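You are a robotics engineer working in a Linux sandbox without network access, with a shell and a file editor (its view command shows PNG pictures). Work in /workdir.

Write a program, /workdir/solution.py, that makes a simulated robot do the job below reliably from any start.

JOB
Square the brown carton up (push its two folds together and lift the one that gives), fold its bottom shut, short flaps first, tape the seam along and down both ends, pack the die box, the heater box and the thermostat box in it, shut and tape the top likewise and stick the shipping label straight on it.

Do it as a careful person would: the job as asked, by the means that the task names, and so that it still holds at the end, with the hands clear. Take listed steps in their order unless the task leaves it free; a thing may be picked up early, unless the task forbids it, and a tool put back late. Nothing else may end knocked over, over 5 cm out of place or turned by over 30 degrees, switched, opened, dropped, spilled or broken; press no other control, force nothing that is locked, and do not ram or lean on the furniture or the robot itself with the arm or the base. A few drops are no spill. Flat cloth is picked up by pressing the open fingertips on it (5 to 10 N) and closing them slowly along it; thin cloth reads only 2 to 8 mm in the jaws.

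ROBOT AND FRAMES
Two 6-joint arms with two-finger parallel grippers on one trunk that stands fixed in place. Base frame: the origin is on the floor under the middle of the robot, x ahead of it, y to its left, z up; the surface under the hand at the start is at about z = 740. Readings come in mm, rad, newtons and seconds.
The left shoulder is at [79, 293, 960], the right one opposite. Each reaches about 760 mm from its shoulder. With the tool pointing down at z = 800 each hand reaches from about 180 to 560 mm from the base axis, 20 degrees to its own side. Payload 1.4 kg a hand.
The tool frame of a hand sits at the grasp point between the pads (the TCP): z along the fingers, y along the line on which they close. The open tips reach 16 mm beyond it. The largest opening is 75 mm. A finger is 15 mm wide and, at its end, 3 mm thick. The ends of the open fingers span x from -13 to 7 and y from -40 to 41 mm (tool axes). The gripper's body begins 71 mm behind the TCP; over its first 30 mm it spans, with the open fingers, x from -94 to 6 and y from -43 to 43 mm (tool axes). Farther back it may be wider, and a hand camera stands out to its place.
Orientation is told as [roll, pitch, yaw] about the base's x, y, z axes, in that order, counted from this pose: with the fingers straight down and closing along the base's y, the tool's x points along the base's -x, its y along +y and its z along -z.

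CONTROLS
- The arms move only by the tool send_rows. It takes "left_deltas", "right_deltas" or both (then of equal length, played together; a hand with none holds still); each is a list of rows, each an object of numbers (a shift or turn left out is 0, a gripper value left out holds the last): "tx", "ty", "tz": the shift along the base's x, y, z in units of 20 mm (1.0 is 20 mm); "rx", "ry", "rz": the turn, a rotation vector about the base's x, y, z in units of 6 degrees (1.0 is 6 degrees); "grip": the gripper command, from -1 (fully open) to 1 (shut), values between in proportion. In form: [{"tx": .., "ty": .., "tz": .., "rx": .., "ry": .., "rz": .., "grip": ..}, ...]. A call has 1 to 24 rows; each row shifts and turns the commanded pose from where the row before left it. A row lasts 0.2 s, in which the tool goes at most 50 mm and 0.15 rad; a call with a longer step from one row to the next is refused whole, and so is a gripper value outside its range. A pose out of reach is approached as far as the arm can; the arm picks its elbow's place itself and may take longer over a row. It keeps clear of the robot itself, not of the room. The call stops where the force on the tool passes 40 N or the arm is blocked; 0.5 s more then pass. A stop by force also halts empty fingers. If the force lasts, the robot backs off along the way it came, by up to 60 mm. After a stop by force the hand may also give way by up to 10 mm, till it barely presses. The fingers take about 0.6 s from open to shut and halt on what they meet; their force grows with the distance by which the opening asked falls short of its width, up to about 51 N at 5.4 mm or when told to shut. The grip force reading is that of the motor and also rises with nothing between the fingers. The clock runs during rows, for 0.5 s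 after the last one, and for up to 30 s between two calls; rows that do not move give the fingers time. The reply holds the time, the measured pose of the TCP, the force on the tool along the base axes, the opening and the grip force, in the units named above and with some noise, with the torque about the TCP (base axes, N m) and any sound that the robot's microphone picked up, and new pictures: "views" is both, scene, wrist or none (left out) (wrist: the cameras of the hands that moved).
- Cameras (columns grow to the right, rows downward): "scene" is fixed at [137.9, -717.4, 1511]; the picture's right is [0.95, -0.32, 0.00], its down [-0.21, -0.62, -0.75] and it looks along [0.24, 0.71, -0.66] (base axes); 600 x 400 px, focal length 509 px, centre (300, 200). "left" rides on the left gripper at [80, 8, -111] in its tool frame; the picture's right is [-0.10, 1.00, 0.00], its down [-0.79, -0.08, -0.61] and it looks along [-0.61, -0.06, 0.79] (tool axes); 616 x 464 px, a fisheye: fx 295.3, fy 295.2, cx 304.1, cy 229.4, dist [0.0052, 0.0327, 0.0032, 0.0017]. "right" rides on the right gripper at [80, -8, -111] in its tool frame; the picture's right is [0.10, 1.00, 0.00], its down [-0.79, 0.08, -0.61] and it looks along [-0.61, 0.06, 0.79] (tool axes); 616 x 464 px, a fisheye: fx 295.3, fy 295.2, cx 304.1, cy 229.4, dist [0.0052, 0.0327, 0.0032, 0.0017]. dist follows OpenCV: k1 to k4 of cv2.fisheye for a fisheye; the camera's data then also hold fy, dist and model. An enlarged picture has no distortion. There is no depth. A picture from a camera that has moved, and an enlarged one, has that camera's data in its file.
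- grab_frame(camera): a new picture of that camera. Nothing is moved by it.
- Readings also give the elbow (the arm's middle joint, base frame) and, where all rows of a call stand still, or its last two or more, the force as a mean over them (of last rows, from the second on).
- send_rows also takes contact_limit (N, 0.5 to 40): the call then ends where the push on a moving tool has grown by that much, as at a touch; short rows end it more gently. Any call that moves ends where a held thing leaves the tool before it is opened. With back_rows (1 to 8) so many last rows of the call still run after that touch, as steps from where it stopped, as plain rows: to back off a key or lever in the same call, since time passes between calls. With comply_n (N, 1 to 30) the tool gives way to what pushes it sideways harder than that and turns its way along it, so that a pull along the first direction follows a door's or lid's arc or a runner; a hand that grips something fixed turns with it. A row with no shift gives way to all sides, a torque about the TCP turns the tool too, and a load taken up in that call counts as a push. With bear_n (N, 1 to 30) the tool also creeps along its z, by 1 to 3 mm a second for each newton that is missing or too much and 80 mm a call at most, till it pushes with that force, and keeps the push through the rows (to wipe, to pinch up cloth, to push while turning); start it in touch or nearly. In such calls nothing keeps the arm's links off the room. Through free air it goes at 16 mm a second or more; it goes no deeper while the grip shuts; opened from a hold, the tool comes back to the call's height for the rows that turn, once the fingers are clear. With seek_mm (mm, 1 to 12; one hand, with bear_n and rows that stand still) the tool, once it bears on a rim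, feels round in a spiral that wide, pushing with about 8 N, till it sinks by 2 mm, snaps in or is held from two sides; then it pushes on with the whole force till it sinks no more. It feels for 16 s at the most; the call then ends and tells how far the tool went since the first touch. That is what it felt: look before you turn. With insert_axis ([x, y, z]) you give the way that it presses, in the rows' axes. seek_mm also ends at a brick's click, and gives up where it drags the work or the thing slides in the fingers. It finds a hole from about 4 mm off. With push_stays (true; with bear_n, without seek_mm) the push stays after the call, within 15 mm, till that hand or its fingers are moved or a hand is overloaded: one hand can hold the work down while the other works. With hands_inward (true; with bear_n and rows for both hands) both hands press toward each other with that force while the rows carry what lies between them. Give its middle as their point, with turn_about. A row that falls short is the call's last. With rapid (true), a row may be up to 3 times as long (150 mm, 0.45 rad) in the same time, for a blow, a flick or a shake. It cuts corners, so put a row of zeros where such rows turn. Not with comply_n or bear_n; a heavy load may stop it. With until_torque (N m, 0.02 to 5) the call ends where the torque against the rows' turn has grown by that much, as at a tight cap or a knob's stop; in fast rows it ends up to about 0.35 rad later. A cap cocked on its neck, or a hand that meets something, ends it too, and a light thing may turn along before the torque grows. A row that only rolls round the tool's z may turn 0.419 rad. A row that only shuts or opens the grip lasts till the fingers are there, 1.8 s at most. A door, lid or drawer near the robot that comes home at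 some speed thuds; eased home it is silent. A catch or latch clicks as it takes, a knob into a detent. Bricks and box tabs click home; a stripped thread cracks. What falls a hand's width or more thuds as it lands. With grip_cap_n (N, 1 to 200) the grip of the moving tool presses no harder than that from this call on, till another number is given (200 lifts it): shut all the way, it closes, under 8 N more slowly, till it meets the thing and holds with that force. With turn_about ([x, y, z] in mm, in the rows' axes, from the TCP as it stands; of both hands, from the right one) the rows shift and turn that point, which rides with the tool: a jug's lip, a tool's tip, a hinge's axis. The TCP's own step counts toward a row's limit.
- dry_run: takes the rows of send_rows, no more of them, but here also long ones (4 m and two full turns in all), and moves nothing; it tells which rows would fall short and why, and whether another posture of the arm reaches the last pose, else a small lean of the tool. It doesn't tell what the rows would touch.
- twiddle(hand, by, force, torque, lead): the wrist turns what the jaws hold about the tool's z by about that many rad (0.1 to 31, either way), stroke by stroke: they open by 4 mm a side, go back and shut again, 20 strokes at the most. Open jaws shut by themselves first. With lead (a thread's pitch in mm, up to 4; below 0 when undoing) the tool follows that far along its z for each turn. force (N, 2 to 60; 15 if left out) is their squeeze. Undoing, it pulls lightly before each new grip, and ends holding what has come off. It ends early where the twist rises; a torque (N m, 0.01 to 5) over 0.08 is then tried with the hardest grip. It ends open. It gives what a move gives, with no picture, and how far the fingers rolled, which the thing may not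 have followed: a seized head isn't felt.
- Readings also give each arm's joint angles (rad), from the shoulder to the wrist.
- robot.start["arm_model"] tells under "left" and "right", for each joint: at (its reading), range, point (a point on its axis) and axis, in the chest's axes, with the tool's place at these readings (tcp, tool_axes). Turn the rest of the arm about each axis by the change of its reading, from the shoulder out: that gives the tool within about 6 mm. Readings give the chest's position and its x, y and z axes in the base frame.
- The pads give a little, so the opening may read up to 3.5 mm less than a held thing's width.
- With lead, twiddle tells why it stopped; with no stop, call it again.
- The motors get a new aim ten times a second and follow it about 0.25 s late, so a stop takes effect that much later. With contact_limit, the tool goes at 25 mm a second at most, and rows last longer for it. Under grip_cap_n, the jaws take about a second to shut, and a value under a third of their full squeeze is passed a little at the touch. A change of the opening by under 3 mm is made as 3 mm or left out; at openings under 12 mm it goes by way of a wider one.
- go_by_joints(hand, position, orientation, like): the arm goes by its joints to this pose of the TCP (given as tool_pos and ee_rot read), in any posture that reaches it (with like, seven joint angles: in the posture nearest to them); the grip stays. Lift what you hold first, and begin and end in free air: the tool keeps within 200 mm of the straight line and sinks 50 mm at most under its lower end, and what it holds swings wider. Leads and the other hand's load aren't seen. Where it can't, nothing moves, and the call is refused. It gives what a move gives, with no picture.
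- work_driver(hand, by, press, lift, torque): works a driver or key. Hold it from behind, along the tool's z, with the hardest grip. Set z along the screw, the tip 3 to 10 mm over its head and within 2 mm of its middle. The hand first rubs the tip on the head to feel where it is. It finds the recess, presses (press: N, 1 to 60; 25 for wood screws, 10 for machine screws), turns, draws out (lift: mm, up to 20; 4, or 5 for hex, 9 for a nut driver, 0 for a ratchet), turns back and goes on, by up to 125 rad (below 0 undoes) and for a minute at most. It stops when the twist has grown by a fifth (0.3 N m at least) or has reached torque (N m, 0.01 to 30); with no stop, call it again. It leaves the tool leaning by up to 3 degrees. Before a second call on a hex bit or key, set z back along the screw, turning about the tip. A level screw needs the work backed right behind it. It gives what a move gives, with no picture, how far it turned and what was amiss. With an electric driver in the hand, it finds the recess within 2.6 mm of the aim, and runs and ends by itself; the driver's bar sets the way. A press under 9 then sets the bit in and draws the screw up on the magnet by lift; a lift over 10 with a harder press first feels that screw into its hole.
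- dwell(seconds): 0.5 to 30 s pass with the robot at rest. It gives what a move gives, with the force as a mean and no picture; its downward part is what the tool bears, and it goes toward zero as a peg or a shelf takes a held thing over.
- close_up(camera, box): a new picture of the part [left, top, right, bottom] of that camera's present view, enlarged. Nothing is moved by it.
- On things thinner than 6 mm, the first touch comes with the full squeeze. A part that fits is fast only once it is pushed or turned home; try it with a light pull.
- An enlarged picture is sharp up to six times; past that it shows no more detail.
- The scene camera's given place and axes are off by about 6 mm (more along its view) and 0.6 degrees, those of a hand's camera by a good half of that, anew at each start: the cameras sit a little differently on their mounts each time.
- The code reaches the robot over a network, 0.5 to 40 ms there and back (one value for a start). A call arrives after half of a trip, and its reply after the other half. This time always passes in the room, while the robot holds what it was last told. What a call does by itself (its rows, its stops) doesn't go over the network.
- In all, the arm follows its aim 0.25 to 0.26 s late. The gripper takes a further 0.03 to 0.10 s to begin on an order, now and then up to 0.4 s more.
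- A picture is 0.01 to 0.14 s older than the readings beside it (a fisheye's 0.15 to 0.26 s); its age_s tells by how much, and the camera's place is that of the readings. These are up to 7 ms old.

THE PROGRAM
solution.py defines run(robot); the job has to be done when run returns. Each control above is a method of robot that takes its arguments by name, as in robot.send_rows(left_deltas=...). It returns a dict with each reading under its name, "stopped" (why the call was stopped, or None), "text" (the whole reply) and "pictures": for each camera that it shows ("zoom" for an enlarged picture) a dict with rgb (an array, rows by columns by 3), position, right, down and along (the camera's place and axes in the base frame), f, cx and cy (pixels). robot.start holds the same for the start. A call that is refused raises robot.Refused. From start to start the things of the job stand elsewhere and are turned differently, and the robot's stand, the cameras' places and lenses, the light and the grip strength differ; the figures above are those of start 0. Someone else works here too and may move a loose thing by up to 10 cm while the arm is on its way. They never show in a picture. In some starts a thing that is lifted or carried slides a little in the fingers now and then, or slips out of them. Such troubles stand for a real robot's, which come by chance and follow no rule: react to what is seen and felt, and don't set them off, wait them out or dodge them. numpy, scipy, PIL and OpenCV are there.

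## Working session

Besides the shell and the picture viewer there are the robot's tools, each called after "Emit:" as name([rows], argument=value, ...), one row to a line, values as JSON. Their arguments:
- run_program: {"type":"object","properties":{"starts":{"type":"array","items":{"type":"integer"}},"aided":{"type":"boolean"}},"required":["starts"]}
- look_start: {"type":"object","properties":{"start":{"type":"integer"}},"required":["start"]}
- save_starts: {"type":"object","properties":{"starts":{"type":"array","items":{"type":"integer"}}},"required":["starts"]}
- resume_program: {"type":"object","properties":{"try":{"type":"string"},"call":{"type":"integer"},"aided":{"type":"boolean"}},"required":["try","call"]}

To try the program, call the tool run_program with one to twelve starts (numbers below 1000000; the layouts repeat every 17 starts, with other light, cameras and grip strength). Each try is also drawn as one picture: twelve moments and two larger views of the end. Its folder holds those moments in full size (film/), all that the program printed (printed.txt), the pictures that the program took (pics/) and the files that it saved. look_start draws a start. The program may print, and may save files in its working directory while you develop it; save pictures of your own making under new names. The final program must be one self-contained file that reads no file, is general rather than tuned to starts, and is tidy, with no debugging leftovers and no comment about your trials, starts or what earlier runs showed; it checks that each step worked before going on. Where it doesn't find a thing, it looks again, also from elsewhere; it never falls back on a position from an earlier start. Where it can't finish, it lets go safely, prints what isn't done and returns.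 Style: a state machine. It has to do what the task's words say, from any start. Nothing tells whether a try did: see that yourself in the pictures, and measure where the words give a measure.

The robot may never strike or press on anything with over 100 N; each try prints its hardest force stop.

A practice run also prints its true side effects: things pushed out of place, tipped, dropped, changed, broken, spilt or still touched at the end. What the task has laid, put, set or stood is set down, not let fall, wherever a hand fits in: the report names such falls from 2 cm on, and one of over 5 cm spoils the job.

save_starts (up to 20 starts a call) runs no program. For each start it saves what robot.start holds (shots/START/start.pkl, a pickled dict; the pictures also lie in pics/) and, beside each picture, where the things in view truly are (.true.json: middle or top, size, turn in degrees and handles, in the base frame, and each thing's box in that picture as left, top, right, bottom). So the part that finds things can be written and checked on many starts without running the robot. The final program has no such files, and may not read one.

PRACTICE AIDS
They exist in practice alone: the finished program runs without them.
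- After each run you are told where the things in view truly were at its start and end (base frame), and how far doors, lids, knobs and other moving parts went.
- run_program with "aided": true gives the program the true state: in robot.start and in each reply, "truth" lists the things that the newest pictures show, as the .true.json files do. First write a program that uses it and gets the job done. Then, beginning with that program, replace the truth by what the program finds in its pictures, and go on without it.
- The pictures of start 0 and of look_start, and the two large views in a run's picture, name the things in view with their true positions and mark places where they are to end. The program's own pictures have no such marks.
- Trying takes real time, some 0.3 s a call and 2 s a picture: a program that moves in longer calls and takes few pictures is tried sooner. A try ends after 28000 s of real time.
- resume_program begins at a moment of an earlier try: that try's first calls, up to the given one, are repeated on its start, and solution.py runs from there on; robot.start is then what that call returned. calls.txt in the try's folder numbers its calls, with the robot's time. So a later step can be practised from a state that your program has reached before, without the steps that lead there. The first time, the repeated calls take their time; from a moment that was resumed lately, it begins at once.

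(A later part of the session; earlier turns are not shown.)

```bash
cd /workdir; cat tools/raw.py; echo ------; cat tools/gunsee.py; echo -----; sed -n 436,515p runs/116_start48/log.txt | cut -c1-220
```

```text
exec(open('/workdir/tools/sv.py').read())
import sys
ims=[]
for a in sys.argv[1:]:
    r,ks=a.split(':'); d='/workdir/runs/'+r; F=files(d); n=len(glob.glob(d+'/sv_*.pkl'))
    for k in map(int,ks.split(',')):
        im=np.array(Image.open(F[len(F)-n+k-1]).convert('RGB')).copy(); cv2.putText(im,r[-7:]+'#'+str(k),(5,25),0,0.8,(255,255,0),2); ims.append(im)
sheet(ims,w=480)
------
exec(open('/workdir/tools/sv.py').read())
import sys,time
from multiprocessing import Pool
cv2.setNumThreads(1)
def one(a):
    r,k=a; job,view=shot('runs/'+r,k); S=job.sight; thing=S.things['tape gun']; x0=thing.x.copy(); res=[]; t=time.time()
    F=fallen_forms('tape gun')
    for i,form in enumerate(F):
        thing.form,thing.x=form,x0
        view.error=view.gain@S.bias
        for state,score in likely_states(view,thing,x0[:2]-220,x0[:2]+220,S.space.blocks(['tape gun'])):
          if score>0.25:
            fit=Fit([view],[thing],S.bias,S.spread,(14,8,5,3,3),[state])
            if fit.sight>0.5: res.append((fit.match+0.4*score+0.2*fit.sight,i,score,fit.match,fit.sight,fit.states[0]))
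    res.sort(key=lambda r:-r[0])
    return f'{r}#{k} {time.time()-t:.0f}s '+' | '.join(f'f{r[1]} sc{r[2]:.2f} m{r[3]:.2f} s{r[4]:.2f} {r[5].round()}' for r in res[:3])
A=[(a.split(':')[0],int(k)) for a in sys.argv[1:] for k in a.split(':')[1].split(',')]
for o in Pool(2).imap(one,A): print(o)
-----
[355] TEXT ['heard: thud', 'stopped in row 14 (right hand): the held thing left the tool; the commanded pose is now the measured one']
[355] t588 put:1585<tape_end:2161 | r [ 551 -434 1083] e[0 0 0] r0 F[1 0 1] g0
TROUBLE the right hand was stopped: stopped in row 14 (right hand): the held thing left the tool; the commanded pose is now the measured one ['tape_end:2161', 'put:1585', 'approach:736', 'travel:721', 'move:2418', 'move:
=== ready_gun call 355 t588
[356] t590 let_go:1579<back_off:1600<recover:1711 | r [ 555 -433 1087] e[4.4 0.2 4.8] r2 F[ 2 -1 1] g52
[357] t592 back_off:1610<recover:1711 | l [ 211 33 1058] e[ 3.8 -7.2 0.7] r1 F[-0 0 -2] g70 | r [ 483 -439 1163] e[ 4.2 -0.9 12.1] r4 F[-1 0 -1] g52
   REALIGN {'right'}
[359] pic#75 scene C[429,-69,861]y138t90 fb=90 kb=90 lb=90 lw=88 rb=90
[360] t602 make_way:767<seek:1225<find_gun:1823<ready_g | l [ 328 180 1082] e[-3 -7.1 0.4] r1 F[ 1 -0 2] g70
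[361] pic#76 scene C[429,-69,861]y138t90 fb=90 kb=90 lb=90 lw=88 rb=90
[362] t610 peek:1193<seek:1225<find_gun:1823<ready_gun: | r [ 506 -473 934] e[ 2.4 0.4 13.2] r2 F[ 1 -1 1] g52
[363] pic#77 right C[429,-69,861]y138t90 fb=90 kb=90 lb=90 lw=88 rb=90
[364] pic#78 right C[429,-69,861]y138t90 fb=90 kb=90 lb=90 lw=88 rb=90
[365] t622 peek:1193<seek:1225<find_gun:1823<ready_gun: | r [ 418 -440 987] e[ 1.2 -1.2 2.4] r1 F[ 3 -1 1] g52
[366] pic#79 right C[429,-69,861]y138t90 fb=90 kb=90 lb=90 lw=88 rb=90
[367] t629 make_way:767<look_round:1198<seek:1225<find_ | l [528 288 962] e[-3.1 8.1 -7.8] r2 F[-3 -0 -1] g70
[368] pic#80 scene C[429,-69,861]y138t90 fb=90 kb=90 lb=90 lw=88 rb=90
[369] t641 peek:1193<look_round:1202<seek:1225<find_gun | l [226 137 958] e[ 5.1 -2.3 5 ] r1 F[ 0 0 -2] g70
[370] pic#81 left C[429,-69,861]y138t90 fb=90 kb=90 lb=90 lw=88 rb=90
[371] t651 peek:1193<look_round:1202<seek:1225<find_gun | l [220 295 952] e[-6.2 -4.6 -1 ] r1 F[ 2 -1 2] g70
[372] pic#82 left C[429,-69,861]y138t90 fb=90 kb=90 lb=90 lw=88 rb=90
[373] t661 peek:1193<look_round:1202<seek:1225<find_gun | l [400 153 949] e[12.2 -2.2 -4 ] r2 F[-4 0 -3] g70
[374] pic#83 left C[429,-69,861]y138t90 fb=90 kb=90 lb=90 lw=88 rb=90
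[375] t671 peek:1193<look_round:1202<seek:1225<find_gun | l [499 257 945] e[-8.9 2.2 0.3] r1 F[-3 1 -3] g70
[376] pic#84 left C[429,-69,861]y138t90 fb=90 kb=90 lb=90 lw=88 rb=90
[377] t681 peek:1193<look_round:1202<seek:1225<find_gun | l [522 61 928] e[ 0.4 -0.2 1.4] r0 F[1 1 2] g70
[378] pic#85 left C[429,-69,861]y138t90 fb=90 kb=90 lb=90 lw=88 rb=90
[379] t691 peek:1193<look_round:1202<seek:1225<find_gun | l [374 320 934] e[-5.1 -0.4 -2.3] r1 F[ 4 -1 0] g70
[380] pic#86 left C[429,-69,861]y138t90 fb=90 kb=90 lb=90 lw=88 rb=90
[381] t701 peek:1193<look_round:1202<seek:1225<find_gun | r [ 239 -445 946] e[0.1 1.7 1.8] r1 F[ 2 -1 2] g52
[382] pic#87 right C[429,-69,861]y138t90 fb=90 kb=90 lb=90 lw=88 rb=90
   LOCATE tape gun x=[ 632. -444.  102.] err=?
[383] t719 drag:1757<<genexpr>:1809<move_gun:1809<bring | r [ 655 -577 814] e[-2.9 -2.8 -1.7] r1 F[-5 3 1] g0
[384] pic#88 right C[429,-69,861]y138t90 fb=90 lw=88 rb=90
   RECHECK tape gun x=[ 630. -440.   97.] err=[ 16.9 -10.5   1.3] m0.72 s1.00 n58
[386] t721 drag:1759<<genexpr>:1809<move_gun:1809<bring | r [ 656 -574 776] e[-1.8 0.8 -4.7] r1 F[-4 1 -0] g0
[387] t722 drag:1759<<genexpr>:1809<move_gun:1809<bring | r [ 660 -575 783] e[ 1.3 -0.5 2.9] r0 F[-2 2 -0] g0
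[388] t723 drag:1759<<genexpr>:1809<move_gun:1809<bring | r [ 659 -575 778] e[ 0.8 -0.2 -1.9] r0 F[ 4 -4 -2] g0
[388] t723 drag:1759<<genexpr>:1809<move_gun:1809<bring | r [ 659 -575 778] e[ 0.8 -0.2 -1.9] r0 F[ 4 -4 -2] g0
[389] t724 drag:1760<<genexpr>:1809<move_gun:1809<bring | r [ 661 -576 772] e[ 3.1 -1.5 6.8] r1 F[-0 0 2] g0
[390] t725 press:1316<drag:1761<<genexpr>:1809<move_gun | r [ 658 -576 762] e[-0.1 -1.2 -3.7] r0 F[1 0 5] g0
[391] t726 press:1319<drag:1761<<genexpr>:1809<move_gun | r [ 657 -576 759] e[-1.2 -1.5 -2.4] r1 F[-3 1 5] g0
[392] t727 press:1316<drag:1761<<genexpr>:1809<move_gun | r [ 657 -576 759] e[-1.2 -1.5 -2.4] r1 F[-4 1 6] g0
[393] t728 press:1319<drag:1761<<genexpr>:1809<move_gun | r [ 658 -577 758] e[-0.6 -2.1 -1.2] r1 F[-2 1 6] g0
[394] t731 drag:1762<<genexpr>:1809<move_gun:1809<bring | r [ 585 -578 757] e[ 1.3 -3.7 -1.1] r1 F[ 5 -1 4] g0
[395] t732 drag:1764<<genexpr>:1809<move_gun:1809<bring | r [ 580 -574 797] e[ -3.8 0.5 -10.8] r1 F[ 0 0 -2] g0
=== ready_gun call 395 t732
[396] pic#89 scene C[429,-69,861]y138t90 fb=90 lb=90 lw=88 rb=90
[397] pic#90 scene C[429,-69,861]y138t90 fb=90 lb=90 lw=88 rb=90
[398] t745 peek:1193<seek:1225<find_gun:1823<ready_gun: | r [ 465 -362 969] e[4 0.4 7.2] r1 F[ 2 -0 1] g0
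[399] pic#91 right C[429,-69,861]y138t90 fb=90 kb=90 lb=90 lw=88 rb=90
[400] pic#92 right C[429,-69,861]y138t90 fb=90 kb=90 lb=90 lw=88 rb=90
[401] t757 peek:1193<seek:1225<find_gun:1823<ready_gun: | r [ 402 -353 1041] e[-2.1 0.3 -3.1] r1 F[-1 -1 -1] g0
[402] pic#93 right C[429,-69,861]y138t90 fb=90 kb=90 lb=90 lw=88 rb=90
[403] t766 peek:1193<seek:1225<find_gun:1823<ready_gun: | l [ 416 -185 1044] e[ 8.3 -3.3 5.8] r1 F[-3 3 -2] g70
[404] pic#94 left C[429,-69,861]y138t90 fb=90 kb=90 lb=90 lw=88 rb=90
[405] t776 make_way:767<look_round:1198<seek:1225<find_ | l [ 380 286 1197] e[-3.6 -8.4 -0.8] r2 F[ 1 -1 3] g70 | r [ 360 -415 986] e[ 1.1 -0.1 -0.4] r1 F[0 0 2] g0
[406] pic#95 scene C[429,-69,861]y138t90 fb=90 kb=90 lb=90 lw=88 rb=90
[407] t790 peek:1193<look_round:1202<seek:1225<find_gun | l [224 142 952] e[ 3.4 2.4 -1.6] r2 F[0 0 0] g70
[408] pic#96 left C[429,-69,861]y138t90 fb=90 kb=90 lb=90 lw=88 rb=90
[409] t802 peek:1193<look_round:1202<seek:1225<find_gun | l [222 296 952] e[-4.8 -3.6 -1 ] r1 F[ 2 -1 1] g70
[410] pic#97 left C[429,-69,861]y138t90 fb=90 kb=90 lb=90 lw=88 rb=90
[411] t814 peek:1193<look_round:1202<seek:1225<find_gun | l [402 156 952] e[14.1 0.2 -1.3] r2 F[-3 2 -2] g70
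[412] pic#98 left C[429,-69,861]y138t90 fb=90 kb=90 lb=90 lw=88 rb=90
[413] t825 peek:1193<look_round:1202<seek:1225<find_gun | l [500 258 943] e[-7.6 3.1 -1.3] r1 F[-4 1 -2] g70
[414] pic#99 left C[429,-69,861]y138t90 fb=90 kb=90 lb=90 lw=88 rb=90
[415] t837 peek:1193<look_round:1202<seek:1225<find_gun | l [523 62 927] e[1.8 1.5 0.9] r0 F[1 0 1] g70
[416] pic#100 left C[429,-69,861]y138t90 fb=90 kb=90 lb=90 lw=88 rb=90
[417] t852 peek:1193<look_round:1202<seek:1225<find_gun | l [373 317 933] e[-6 -3.1 -3.1] r1 F[ 3 -2 1] g70
[418] pic#101 left C[429,-69,861]y138t90 fb=90 kb=90 lb=90 lw=88 rb=90
[419] t865 peek:1193<look_round:1202<seek:1225<find_gun | r [ 240 -447 947] e[ 0.8 -0.1 2.3] r1 F[ 2 -1 1] g0
[420] pic#102 right C[429,-69,861]y138t90 fb=90 kb=90 lb=90 lw=88 rb=90
[421] t881 peek:1193<look_round:1202<seek:1225<find_gun | r [ 453 -532 939] e[-2 1.3 -5.9] r1 F[-4 2 -1] g0
[422] pic#103 right C[429,-69,861]y138t90 fb=90 kb=90 lb=90 lw=88 rb=90
[423] t897 peek:1193<look_round:1202<seek:1225<find_gun | r [ 220 -222 953] e[7.1 1.5 8.7] r2 F[ 1 -1 1] g0
[424] pic#104 right C[429,-69,861]y138t90 fb=90 kb=90 lb=90 lw=88 rb=90
   NOTFOUND tape gun x=[ 555. -440.   97.] err=?
TROUBLE can't find the tape gun ['ready_gun:1838', 'find_gun:1825']
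=== ready_gun call 424 t897
[425] t908 back_off:1610<recover:1711 | l [ 343 282 1020] e[ 0.4 0.1 -0.5] r0 F[-0 1 -2] g70 | r [ 215 -153 1016] e[-5 -1.3 -7.8] r3 F[ 0 -1 -2] g0
```

```bash
cd /workdir; cat src/f_sight.py
```

```text
class Sight:
    """The cameras. They find the things, and their own errors and those of the arms.

    bias: the scene camera's shift and turn, then for each arm its joints' offsets, its shift and that of its camera."""
    REGION = V(150, -730), V(900, 480)
    FIRST = {LEFT: 6, RIGHT: 18}

    def __init__(self, rig, space):
        self.rig, self.space, self.things = rig, space, things_of_the_job()
        self.white = {camera: white_of(picture) for camera, picture in rig.now['pictures'].items()}
        root = np.diag([6, 6, 8, 0.01, 0.01, 0.01] + 2*[0.01, 0.012, 0.012, 0.05, 0.035, 0.035, 4, 4, 3, 4, 3, 5])
        for h, k in self.FIRST.items():
            root[k + 6:k + 9, k:k + 6] = -rig.arm[h].levers(rig.joints(h), TCP).T @ root[k:k + 6, k:k + 6]
        self.prior = self.bias, self.spread = np.zeros(len(root)), root @ root.T
        self.views = [self.view(camera, rig.now['pictures'][camera], True) for camera in ('scene', *HANDS)]
        self.wide = self.views[0]

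    def view(self, camera, picture, check_mount=False, bare=None):
        view = View(picture, self.white[camera], len(self.bias))
        if camera == 'scene':
            view.gain[:, :6] = np.eye(6)
        else:
            arm, q, k = self.rig.nominal[camera], self.rig.joints(camera), self.FIRST[camera]
            view.pivot, R = arm.pose(q)
            view.gain[:3, k + 9:k + 12] = R
            if check_mount:
                self.check_mount(view, R, self.rig.gap(camera))
            view.gain[:, k:k + 9] = np.block([[arm.levers(q, TCP).T, np.eye(3)], [arm.chain(q)[2].T, np.zeros((3, 3))]])
            view.doubt = V(1.3, 1.3, 1.3, 0.006, 0.006, 0.006)
        view.error = view.gain @ self.bias
        for h in HANDS:
            centres, radii = self.rig.arm[h].spheres(self.rig.joints(h))
            shown = np.ones(len(radii), bool)
            shown[Arm.HAND_BALLS:-Arm.LINKS] = h != bare
            shown[Arm.PALM:Arm.HAND_BALLS] = shown[-Arm.LINKS:] = h != camera
            view.hide(centres[shown], radii[shown] + 3)
        return view

    def check_mount(self, view, R, gap):
        """Learns how a hand's camera sits from where it shows the open fingers."""
        fingers = Thing([Block(view.pivot + R @ (side*gap/2*EY) - TABLE*EZ, (2, 2*side, 2), 'dark', R, FINGER) for side in (-1, 1)])
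        fingers.doubt, view.doubt = np.zeros(3), V(0.5, 0.5, 0.5, 0, 0, 0)
        fit = Fit([view], [fingers], *self.prior, (10, 6, 3, 2, 1.5))
        if fit.match > 0.55:
            self.bias, self.prior = self.bias + fit.bias - self.prior[0], (fit.bias, fit.spread)

    def take(self, camera, points=None, **how):
        """A new picture; of the scene camera, enlarged round these points. What the hands hold is left out, but for a bare one."""
        if camera == 'scene' and points is not None:
            uv, size = self.wide.project(points, self.bias[:6]), V(*self.wide.grey.shape[::-1])
            half = np.clip(((np.ptp(uv, axis=0) + 70)/size).max(), 0.25, 1)*size/2
            middle = np.clip((uv.min(0) + uv.max(0))/2, half, size - half)
            if half[0] < 0.42*size[0]:
                box = [round(v) for v in (*middle - half, *middle + half)]
                return self.view(camera, self.rig.call('close_up', camera=camera, box=box)['pictures']['zoom'], **how)
        return self.view(camera, self.rig.call('grab_frame', camera=camera)['pictures'][camera], **how)

    def search(self, view, name, low, high):
        """Seeks a thing between two corners of the table, and notes where and in which form it is.

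        Where only its long sides fit, it is also tried farther along them."""
        thing, found = self.things[name], []
        before = thing.form, thing.x
        for thing.form, thing.x in thing.variants():
            view.error = view.gain @ self.bias
            starts = likely_states(view, thing, low, high, self.space.blocks([name]))
            for state, score in [start for start in starts if start[1] > 0.25] + [(thing.x, 0.5)]*(name in self.space.things):
                for along in 0, 25, -25:
                    start = np.concatenate([state[:3] + along*toward(state[2]), state[3:]])
                    fit = Fit([view], [thing], self.bias, self.spread, (14, 8, 5, 3, 3), [start])
                    if fit.match > 0.72 and fit.sight > thing.enough:
                        found.append((fit.match + 0.4*score + 0.2*fit.sight, thing.form, fit.states[0]))
                    if not (along or 0.45 < fit.match < 0.8):
                        break
        view.error, (thing.form, thing.x) = view.gain @ self.bias, before
        if found:
            _, thing.form, state = max(found, key=lambda option: option[0])
            thing.adopt(state)
            self.space.things[name] = thing
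        return bool(found)

    def calibrate(self, views, known, reach, trust):
        """Fits all the known things at once, and learns the errors from that."""
        things = list(self.space.things.values())
        fit = things and Fit(views, things, *known, reach, trust=trust, guess=self.bias)
        if not fit or fit.match < 0.7 or fit.matched < 25:
            return False
        self.bias, self.spread = fit.bias, fit.spread
        for h, k in self.FIRST.items():
            self.rig.arm[h].offset, self.rig.arm[h].shift = fit.bias[k:k + 6], fit.bias[k + 6:k + 9]
        for thing, state in zip(things, fit.states):
            thing.adopt(state)
        return True

    def gather(self, view):
        """Learns from a view, and seeks in it what is still missing."""
        if view.doubt.any() and not self.calibrate([view], (self.bias, 2*self.spread), (35, 25, 15, 8, 5), 8):
            return
        self.views.append(view)
        for name, thing in self.things.items():
            fit = name in self.space.things and Fit([view], [thing], self.bias, self.spread, (6, 3))
            if not fit or fit.match < 0.6 and fit.sight > thing.enough:
                self.search(view, name, *self.REGION)
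        self.calibrate(self.views, self.prior, (6, 3), 1)

    def survey(self):
        """Finds all the things, from the scene camera and from postures of the hands all over the table."""
        first, self.views = self.views, []
        self.gather(first[0])
        views = self.look_round(HANDS)
        self.gather(next(views))
        for view in first[1:]:
            self.gather(view)
        for look in (((400, 200, 890, 0, 10), (330, -170, 860, 30, 0)), ((380, -10, 860, 30, 10), (400, -450, 890, 0, 10)),
                     ((440, -60, 870, 20, 35), (330, -400, 860, -20, 20)), ((300, 220, 900, -10, 0), (400, -230, 860, 25, 30))):
            self.space.travel(**{h: self.space.posture(h, V(x, y, z), rot(EX, -roll*self.rig.arm[h].side) @ rot(EY, -pitch) @ DOWN)
                                 for h, (x, y, z, roll, pitch) in zip(HANDS, look)})
            for h in HANDS:
                self.gather(self.take(h, check_mount=True))
        while set(self.things) - set(self.space.things) and (view := next(views, None)):
            self.gather(view)
        missing = [name for name in self.things if name not in self.space.things]
        if missing:
            raise Trouble(f"can't find the {' and the '.join(missing)}")
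        if not self.calibrate(self.views, self.prior, (4, 3, 3), 1):
            raise Trouble("the pictures don't agree")
        self.turn_by_slots(self.things['carton'])
        self.find_leaflet()

    def find_leaflet(self):
        """The leaflet stands at the back and faces the robot; it is known by its drawings."""
        leaflet = Thing(LEAFLET, 90)
        leaflet.x[2] = -90
        leaflet.x, score = max((likely_states(view, leaflet, *self.REGION, self.space.blocks())[0] for view in self.views),
                               key=lambda found: found[1])
        if score > 0.45:
            self.space.things['leaflet'] = leaflet

    def turn_by_slots(self, carton):
        """The flat carton's heading runs from its short upper panel to its long one; the slots lie between them."""
        def darkness(side):
            lines = np.array([[(side*(u - 30), side*v, 10) for v in (*range(-112, -60, 6), *range(64, 116, 6))] for u in range(-8, 9)])
            total = 0
            for view in self.views:
                uv = view.project(carton.place + lines @ carton.axes.T)
                shade = (np.log(sample(view.grey, uv) + 0.05)*sample(view.whole, uv).min(0)).sum(1)
                total += np.median(shade) - shade.min()
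            return total
        carton.x[2] = wrap(carton.x[2] + 180*(darkness(-1) > darkness(1)))

    def peek(self, h, target, side=1, near=170):
        """Points a hand's camera at a place, from one side or the other."""
        arm = self.rig.arm[h]
        poses = [rz(heading(target - arm.base) + turn) @ rot(EX, roll) @ rot(EY, -pitch) @ DOWN
                 for pitch in (5, 20, 35, 50) for roll in (0, 20*side) for turn in (0, 35*side)]
        q, margin = (np.array(part) for part in zip(*(arm.solve(target - far*R[:, 2], R) for far in (near, near + 60) for R in poses)))
        worth = np.minimum(np.minimum(margin, self.space.room({h: q})), 20) - 0.1*np.arange(len(q))
        if worth.max() > 0:
            self.space.travel(**{h: q[np.argmax(worth)]})
        return worth.max() > 0

    def look_round(self, free):
        """Views of the whole table: the scene camera's, then those of the free hands from here and there."""
        self.space.make_way(self.wide.eye, grid((250, 400, 550), range(-600, 301, 150), (TABLE,)), free)
        yield self.take('scene')
        for x, y in ((230, 130), (240, 300), (400, 150), (560, 250), (600, 20), (420, 380), (280, -480), (500, -560), (260, -200)):
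            h = LEFT if y > -100 else RIGHT
            if h in free and self.peek(h, V(x, y, TABLE + 60)):
                yield self.take(h)

    def glances(self, points, free):
        """Ever more laborious views of these points; only the free hands are moved for them."""
        uv = self.wide.project(points, self.bias[:6])
        if ((uv > 0) & (uv < self.wide.grey.shape[::-1])).all(1).mean() > 0.6:
            if sum(self.space.hiding(h, self.rig.joints(h), self.wide.eye, points) for h in HANDS) < 0.3 or not free:
                yield self.take('scene', points)
            if free:
                self.space.make_way(self.wide.eye, points, free)
                yield self.take('scene', points)
        middle = points.mean(0)
        for h in sorted(free, key=lambda h: norm(middle - self.rig.arm[h].base)):
            for side, near in (1, 170), (-1, 170), (1, 270):
                if self.peek(h, middle, side, near):
                    yield self.take(h)

    def seek(self, name, free=HANDS):
        """Seeks a thing where it was last, then all over the table. Returns the view that shows it, or None."""
        thing = self.things[name]
        for views, region in ((self.glances(thing.corners(), free), (thing.x[:2] - 150, thing.x[:2] + 150)),
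                              (self.look_round(free), self.REGION)):
            for view in views:
                if self.search(view, name, *region):
                    return view
        return None

    def locate(self, name):
        view = self.seek(name)
        expect(view, f"can't find the {name}")
        return view

    def check_hold(self, h, form, origin, axes, doubt, *cameras):
        """Where the thing in a hand truly is: its origin and axes, given as they should be; None if it doesn't show there."""
        thing = Held(form, origin, axes, *self.rig.pose(h), doubt)
        fit = Fit([self.take(camera, thing.corners(), bare=h) for camera in cameras], [thing], self.bias, self.spread)
        return thing.pose(fit.states[0]) if fit.match > 0.5 and fit.matched > 12 else None

    def measure(self, view, thing):
        """The state of a thing that is about where it should be; None if it doesn't show there."""
        fit = Fit([view], [thing], self.bias, self.spread)
        return fit.states[0] if fit.match > 0.6 and fit.matched > 12 else None

    def shows(self, view, paint, points):
        """The share of those of these points in sight that have this paint."""
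        uv = view.project(points)[None]
        seen = sample(view.whole, uv) > 0.9
        expect(seen.mean() > 0.5, 'the view is blocked')
        return float((sample(view.paint(paint), uv)[seen] > 0.4).mean())

    def recheck(self, name, *cameras, tolerance=14):
        """A last look before a thing is touched: is it still where it was?"""
        thing = self.things[name]
        views, fits = [self.take(camera, thing.corners()) for camera in cameras], []
        for thing.form in thing.forms*isinstance(thing, Carton) or [thing.form]:
            fits.append((Fit(views, [thing], self.bias, self.spread, (18, 10, 6, 3, 3), trust=2), thing.form))
        fit, thing.form = max(fits, key=lambda option: option[0].match + 0.4*option[0].sight)
        expect(fit.match > 0.55 or fit.sight < 0.1, f'the {name} is no longer where it was')
        if fit.matched > 25:
            before = thing.x
            thing.adopt(fit.states[0])
            expect(norm((thing.x - before)[:3]) < tolerance, f'the {name} has moved')
        return fit
```

```bash
cd /workdir; python tools/raw.py 116_start48:87,88,89,90,91,92,93,94,103; python tools/gunsee.py 116_start48:89,90,91,92,93,94,103
```

```text
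116_start48#89 9s f14 sc0.55 m0.32 s1.00 [ 537. -399.   24.] | f15 sc0.61 m0.27 s1.00 [ 520. -399.   28.] | f8 sc0.34 m0.41 s0.85 [ 552. -414.   75.]
116_start48#90 7s f4 sc0.29 m0.39 s0.91 [ 593. -362.  178.] | f13 sc0.38 m0.34 s0.92 [ 525. -366.  -14.] | f12 sc0.32 m0.35 s0.91 [ 510. -353.   -4.]
116_start48#91 8s f16 sc0.51 m0.32 s1.00 [ 555. -354.  -60.] | f3 sc0.46 m0.35 s0.76 [ 573. -414.   86.] | f4 sc0.38 m0.39 s0.69 [ 567. -413.   79.]
116_start48#92 8s f16 sc0.51 m0.32 s1.00 [ 555. -354.  -60.] | f3 sc0.46 m0.35 s0.77 [ 573. -414.   86.] | f4 sc0.38 m0.39 s0.69 [ 567. -413.   79.]
116_start48#93 7s f4 sc0.33 m0.48 s0.98 [ 602. -424.   83.] | f14 sc0.56 m0.36 s0.96 [ 568. -374.   -6.] | f5 sc0.27 m0.43 s0.98 [ 600. -423.   77.]
116_start48#94 6s f14 sc0.27 m0.33 s1.00 [ 497. -335.    9.] | f16 sc0.42 m0.23 s1.00 [ 472. -344.  -10.] | f15 sc0.38 m0.21 s1.00 [ 480. -337.    5.]
116_start48#103 6s 
```

View /tmp/m.png

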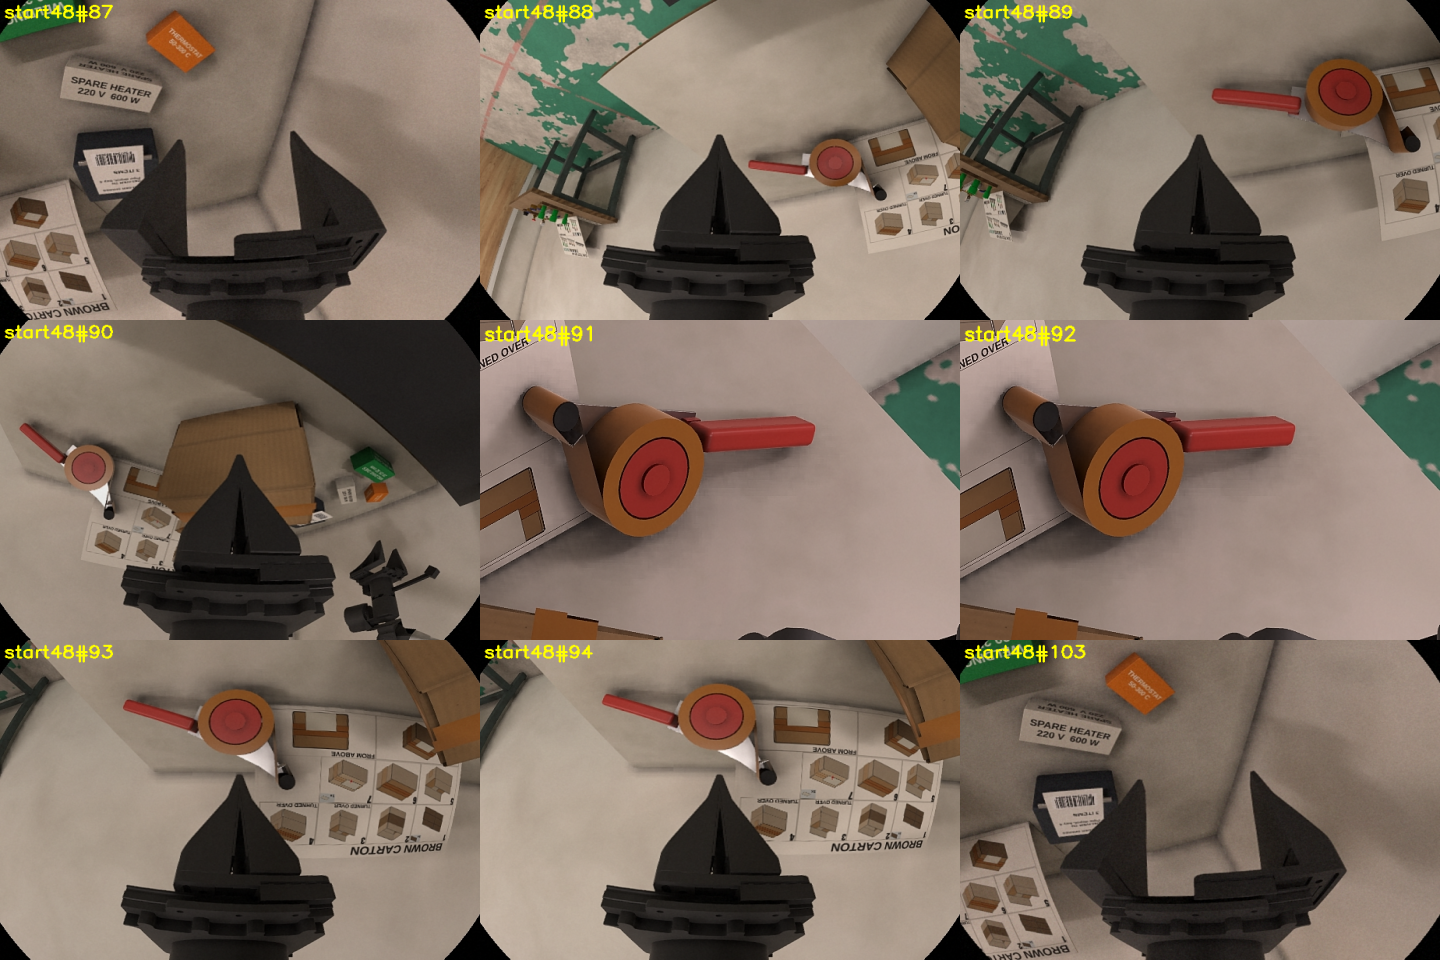

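```bash
cd /workdir; cat src/c_things.py
```

```text
# ---------------------------------------------------------------- the things

class Block:
    """A box, or a cylinder about its third axis; its paint tells how it looks."""
    RING = np.array([(cosd(a), sind(a), z) for a in range(0, 360, 18) for z in (-1, 1)])

    def __init__(self, centre, size, paint=None, axes=np.eye(3), hull=CORNERS):
        self.centre, self.half, self.paint, self.axes, self.hull = V(*centre), V(*size)/2, paint, axes, hull

    def corners(self):
        return self.centre + (self.hull*self.half) @ self.axes.T

    def placed(self, p, R):
        return Block(p + R @ self.centre, 2*self.half, self.paint, R @ self.axes, self.hull)

    def distance(self, points):
        d = np.abs((points - self.centre) @ self.axes)
        if self.hull is self.RING:
            d[..., 0], d[..., 1] = np.hypot(d[..., 0], d[..., 1]), 0
        d = d - self.half
        return np.linalg.norm(np.maximum(d, 0), axis=-1) + np.minimum(d.max(-1), 0)


class Thing:
    """Something that rests on the table. Its state x is its place, its heading and what else may vary, each with a doubt.

    Its form is a list of blocks; where that is in doubt, forms lists those it may have. It looks the same after a turn by period;
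    enough is the share of its edges that a picture has to show, and gloss the share that its shine may hide."""

    def __init__(self, form, period=360, enough=0.5, doubt=(15, 15, 10), weight=2.4, gloss=0.0):
        self.form, self.forms, self.period, self.enough, self.weight, self.gloss = form, [], period, enough, weight, gloss
        self.doubt, self.x = V(*doubt), np.zeros(len(doubt))

    @property
    def place(self):
        return on_table(self.x)

    @property
    def axes(self):
        return rz(self.x[2])

    @property
    def likeness(self):
        """The share of its edges that can be expected to fit; a shape with bare parts is only roughly known."""
        return 0.8 if any(block.paint == 'bare' for block in self.blocks()) else 1 - self.gloss

    def adopt(self, x):
        self.x = x

    def variants(self):
        return [(form, self.x) for form in self.forms or [self.form]]

    def blocks(self, x=None):
        x = self.x if x is None else x
        return [part.placed(on_table(x), rz(x[2])) for part in self.form]

    def corners(self, x=None):
        return np.vstack([block.corners() for block in self.blocks(x)])

    def balls(self):
        """Centres and radii of balls that fill it, in its own axes."""
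        found = []
        for part in self.form:
            radius = min(part.half.min(), 15)
            if radius > 5:
                points = grid(*(np.linspace(radius - half, half - radius, math.ceil(half/radius - 0.3)) for half in part.half))
                points = part.centre + points @ part.axes.T
                found += [(*p, radius + 2) for p in points[part.distance(points) < 5 - radius]]
        return np.array(found).reshape(-1, 4)


class Held(Thing):
    """Something in the fingers, with its origin and axes as they should be; x is its shift and turn in the tool's axes."""

    def __init__(self, form, origin, axes, tcp, R, doubt):
        super().__init__(form, doubt=doubt)
        self.frames = origin, axes, tcp, R

    def pose(self, x):
        origin, axes, tcp, R = self.frames
        turn = exp_rot(R @ np.radians(x[3:]))
        return tcp + R @ x[:3] + turn @ (origin - tcp), turn @ axes

    def blocks(self, x=None):
        return [part.placed(*self.pose(self.x if x is None else x)) for part in self.form]


class Form(collections.namedtuple('Form', 'lying lower_shut flaps')):
    """The carton lies or stands, and its lower end is shut or not; flaps are the upper ones' angles: short -x, +x, long -y, +y."""
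    OPEN, SHUT = (0,)*4, (90,)*4

    def folded(self, angle, *flaps):
        return self._replace(flaps=tuple(angle if k in flaps else old for k, old in enumerate(self.flaps)))


class Carton(Thing):
    """The carton. x also holds the angle between its walls, and how far the upper flaps are off the angles of its form.

    Where it lies, the upper flaps are those at its own -y. Where the angle between the walls is in doubt, skews lists some."""
    LONG, SHORT, WALL, FLAP, CARD = 200.0, 140.0, 101.0, 70.0, 4.0
    CREASES = 47, 47, 51, 51

    def __init__(self):
        super().__init__(Form(True, False, Form.OPEN), 180, 0.4, (15, 15, 10, 0, 0, 0, 0, 0))
        self.x[3], self.skews = 2.0, ()

    def variants(self):
        return [(form, np.concatenate([x[:3], [skew], x[4:]])) for form, x in super().variants() for skew in self.skews or [x[3]]]

    def adopt(self, x):
        self.x = x*(np.arange(len(x)) < 4)

    def middle(self, x=None):
        """The middle of the walls."""
        x = self.x if x is None else x
        if self.form.lying:
            return on_table(x) + (self.CARD + self.SHORT/2*abs(sind(x[3])))*EZ
        return on_table(x) + (52 if self.form.lower_shut else 121)*EZ

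    @property
    def top(self):
        return self.middle() + 53*EZ

    @property
    def flat(self):
        return bool(self.form.lying and self.x[3] < 9)

    def reach(self):
        """Half its length and half its width on the table."""
        return V(170 if self.flat else 104, 121 if self.form.lying else 74)

    def crease(self, flap):
        """The middle of an upper flap's crease, and the way from there across the standing carton."""
        inward = (1, -1)[flap % 2]*toward(self.x[2] + self.x[3]*(flap > 1))
        return self.middle() - ((self.LONG, self.SHORT)[flap > 1] + self.CARD)/2*inward + self.CREASES[flap]*EZ, inward

    def blocks(self, x=None):
        x = self.x if x is None else x
        slant, parts = toward(x[3]), []
        for k, (along, width, across, depth) in enumerate([(slant, self.SHORT, EX, self.LONG)]*2 + [(EX, self.LONG, slant, self.SHORT)]*2):
            side = (-1, 1)[k % 2]
            out = cross(along, EZ)*side*(1 if k < 2 else -1)
            middle = side*depth/2*across + self.CARD/2*out
            parts.append(Block(middle, (width + 4, self.CARD, self.WALL), 'card', np.column_stack([along, out, EZ])))
            upper = self.form.flaps[k] + x[4 + k]*(0 if self.form.flaps == Form.SHUT else 2 if 30 < self.form.flaps[k] < 70 else 1)
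            for end, angle in ((1, upper), (-1, 90*self.form.lower_shut)):
                flap = cosd(angle)*end*EZ - sind(angle)*out
                parts.append(Block(middle + self.CREASES[k]*end*EZ + self.FLAP/2*flap, (width - 5, self.CARD, self.FLAP), 'card',
                                   np.column_stack([along, cross(flap, along), flap])))
        R = rz(x[2]) @ rot(EX, 90) if self.form.lying else rz(x[2])
        return [part.placed(self.middle(x), R) for part in parts]


BOXES = {'heater box': ('white', 115, 46, 36), 'die box': ('green', 110, 52, 40), 'thermostat box': ('orange', 62, 46, 38)}
GUN = [Block((-86.7, -18.5, 29), (127, 20, 29), 'red'), Block((36.4, 9.2, 29), (106, 106, 48), 'orange', hull=Block.RING),
       Block((36.4, 9.2, 54), (74, 74, 1), 'hub', hull=Block.RING), Block((141, -50, 29), (25, 25, 52), 'dark', hull=Block.RING),
       Block((100, -35, 29), (80, 30, 48), None, rz(-20))]
TAPE = [GUN[1], Block((141, -50, 29), (25, 25, 48), 'orange', hull=Block.RING), Block((116, -30, 29), (83, 1, 48), 'orange', rz(-47))]
PLATE = np.array([(-40, -22, 0), (-40, 12, 0), (45, 20, 0), (143, -42, 0), (138, -56, 0), (20, -42, 0)], float)
FALLEN_GUN = [GUN[0], Block(GUN[1].centre, 2*GUN[1].half, 'warm', hull=Block.RING), Block((138, -50, 29), (25, 25, 48), 'warm', hull=Block.RING),
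              Block((103.5, -7.5, 29), (110, 1, 48), 'warm', rz(-64)), Block((134, -31, 29), (43, 1, 48), 'warm', rz(-53)),
              Block((50, -18, 2), (180, 70, 2), 'bare', hull=(PLATE - (50, -18, 0))/(90, 35, 1))]
FEEDER = [Block((0, 30.3, 36.5), (119, 109, 73), 'dark'), Block((0, 0, 75), (76, 114, 0.2), 'white')]
LABEL = [Block((0, 0, 0), (76, 114, 0.2), 'pale')]
SHEET = [Block((0, 0, 0), (420, 306, 1)), Block((101, -95, 1), (97, 68, 1), 'card'),
         Block((-97, -101, 1), (92, 70, 1), 'card', hull=Block.RING), Block((-45, 0, 1), (84, 62, 1), 'card', hull=Block.RING)]
LEAFLET = [part.placed(V(0, -20, 132), rot(EX, 60)) for part in SHEET]
FINGER = np.array([(6, 0, 16), (6, 3, 16), (-7, 0, 16), (6, 0, -10), (-18, 0, -10), (6, 8, -10)], float)


def bulk(x, size):
    """A plain box that stands for something else."""
    thing = Thing([Block((0, 0, size[2]/2), size)])
    thing.x = x
    return thing


def box_forms(name):
    """A box as it stands, and as it may lie after a fall. The white one is known by its top and the print on that."""
    paint, a, b, c = BOXES[name]
    return [[Block((0, 0, z/2), (x, y, z), paint)] if paint != 'white' else
            [Block((0, 0, z/2), (x, y, z)), Block((0, 0, z), (x, y, 0.1), 'pale'), Block((0, 0, z), (x - 19, y - 16, 0.1), 'ink')]
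            for x, y, z in ((a, b, c), (a, c, b), (b, c, a)) if z < 80]


def gun_form(roll, rock=0):
    """The gun where it rests on the table, rolled about its handle: on its plate (0), or after a fall on its roller (90), under
    its plate (180) or on its back (270). There it may also have rocked forward on its roll."""
    middle = GUN[0].centre*EZ
    corners = np.vstack([part.corners() for part in GUN]) - middle
    R = max((rot(EY, -pitch) @ rot(EX, roll) for pitch in range(-8, 30) if roll % 180 or not pitch), key=lambda R: (corners @ R[2]).min())
    axle = (2*cosd(roll)**2 - (corners @ R[2]).min())*EZ + R @ (GUN[1].centre - middle)
    R = rot(EY, rock) @ R
    return [part.placed(axle - R @ GUN[1].centre, R) for part in FALLEN_GUN] if roll else GUN


def gun_roll(form):
    return 90*(round(heading(form[0].axes[2, ::-1])/90) % 4)


def fallen_forms(name):
    return box_forms(name) if name in BOXES else [gun_form(roll) for roll in (0, 90, 180)] + [gun_form(270, rock) for rock in range(0, 72, 5)]


def things_of_the_job():
    things = {'carton': Carton(), 'label feeder': Thing(FEEDER), 'tape gun': Thing(GUN, gloss=0.12)}
    return things | {name: Thing(box_forms(name)[0], 180, 0.65, weight=1.5) for name in reversed(BOXES)}
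```

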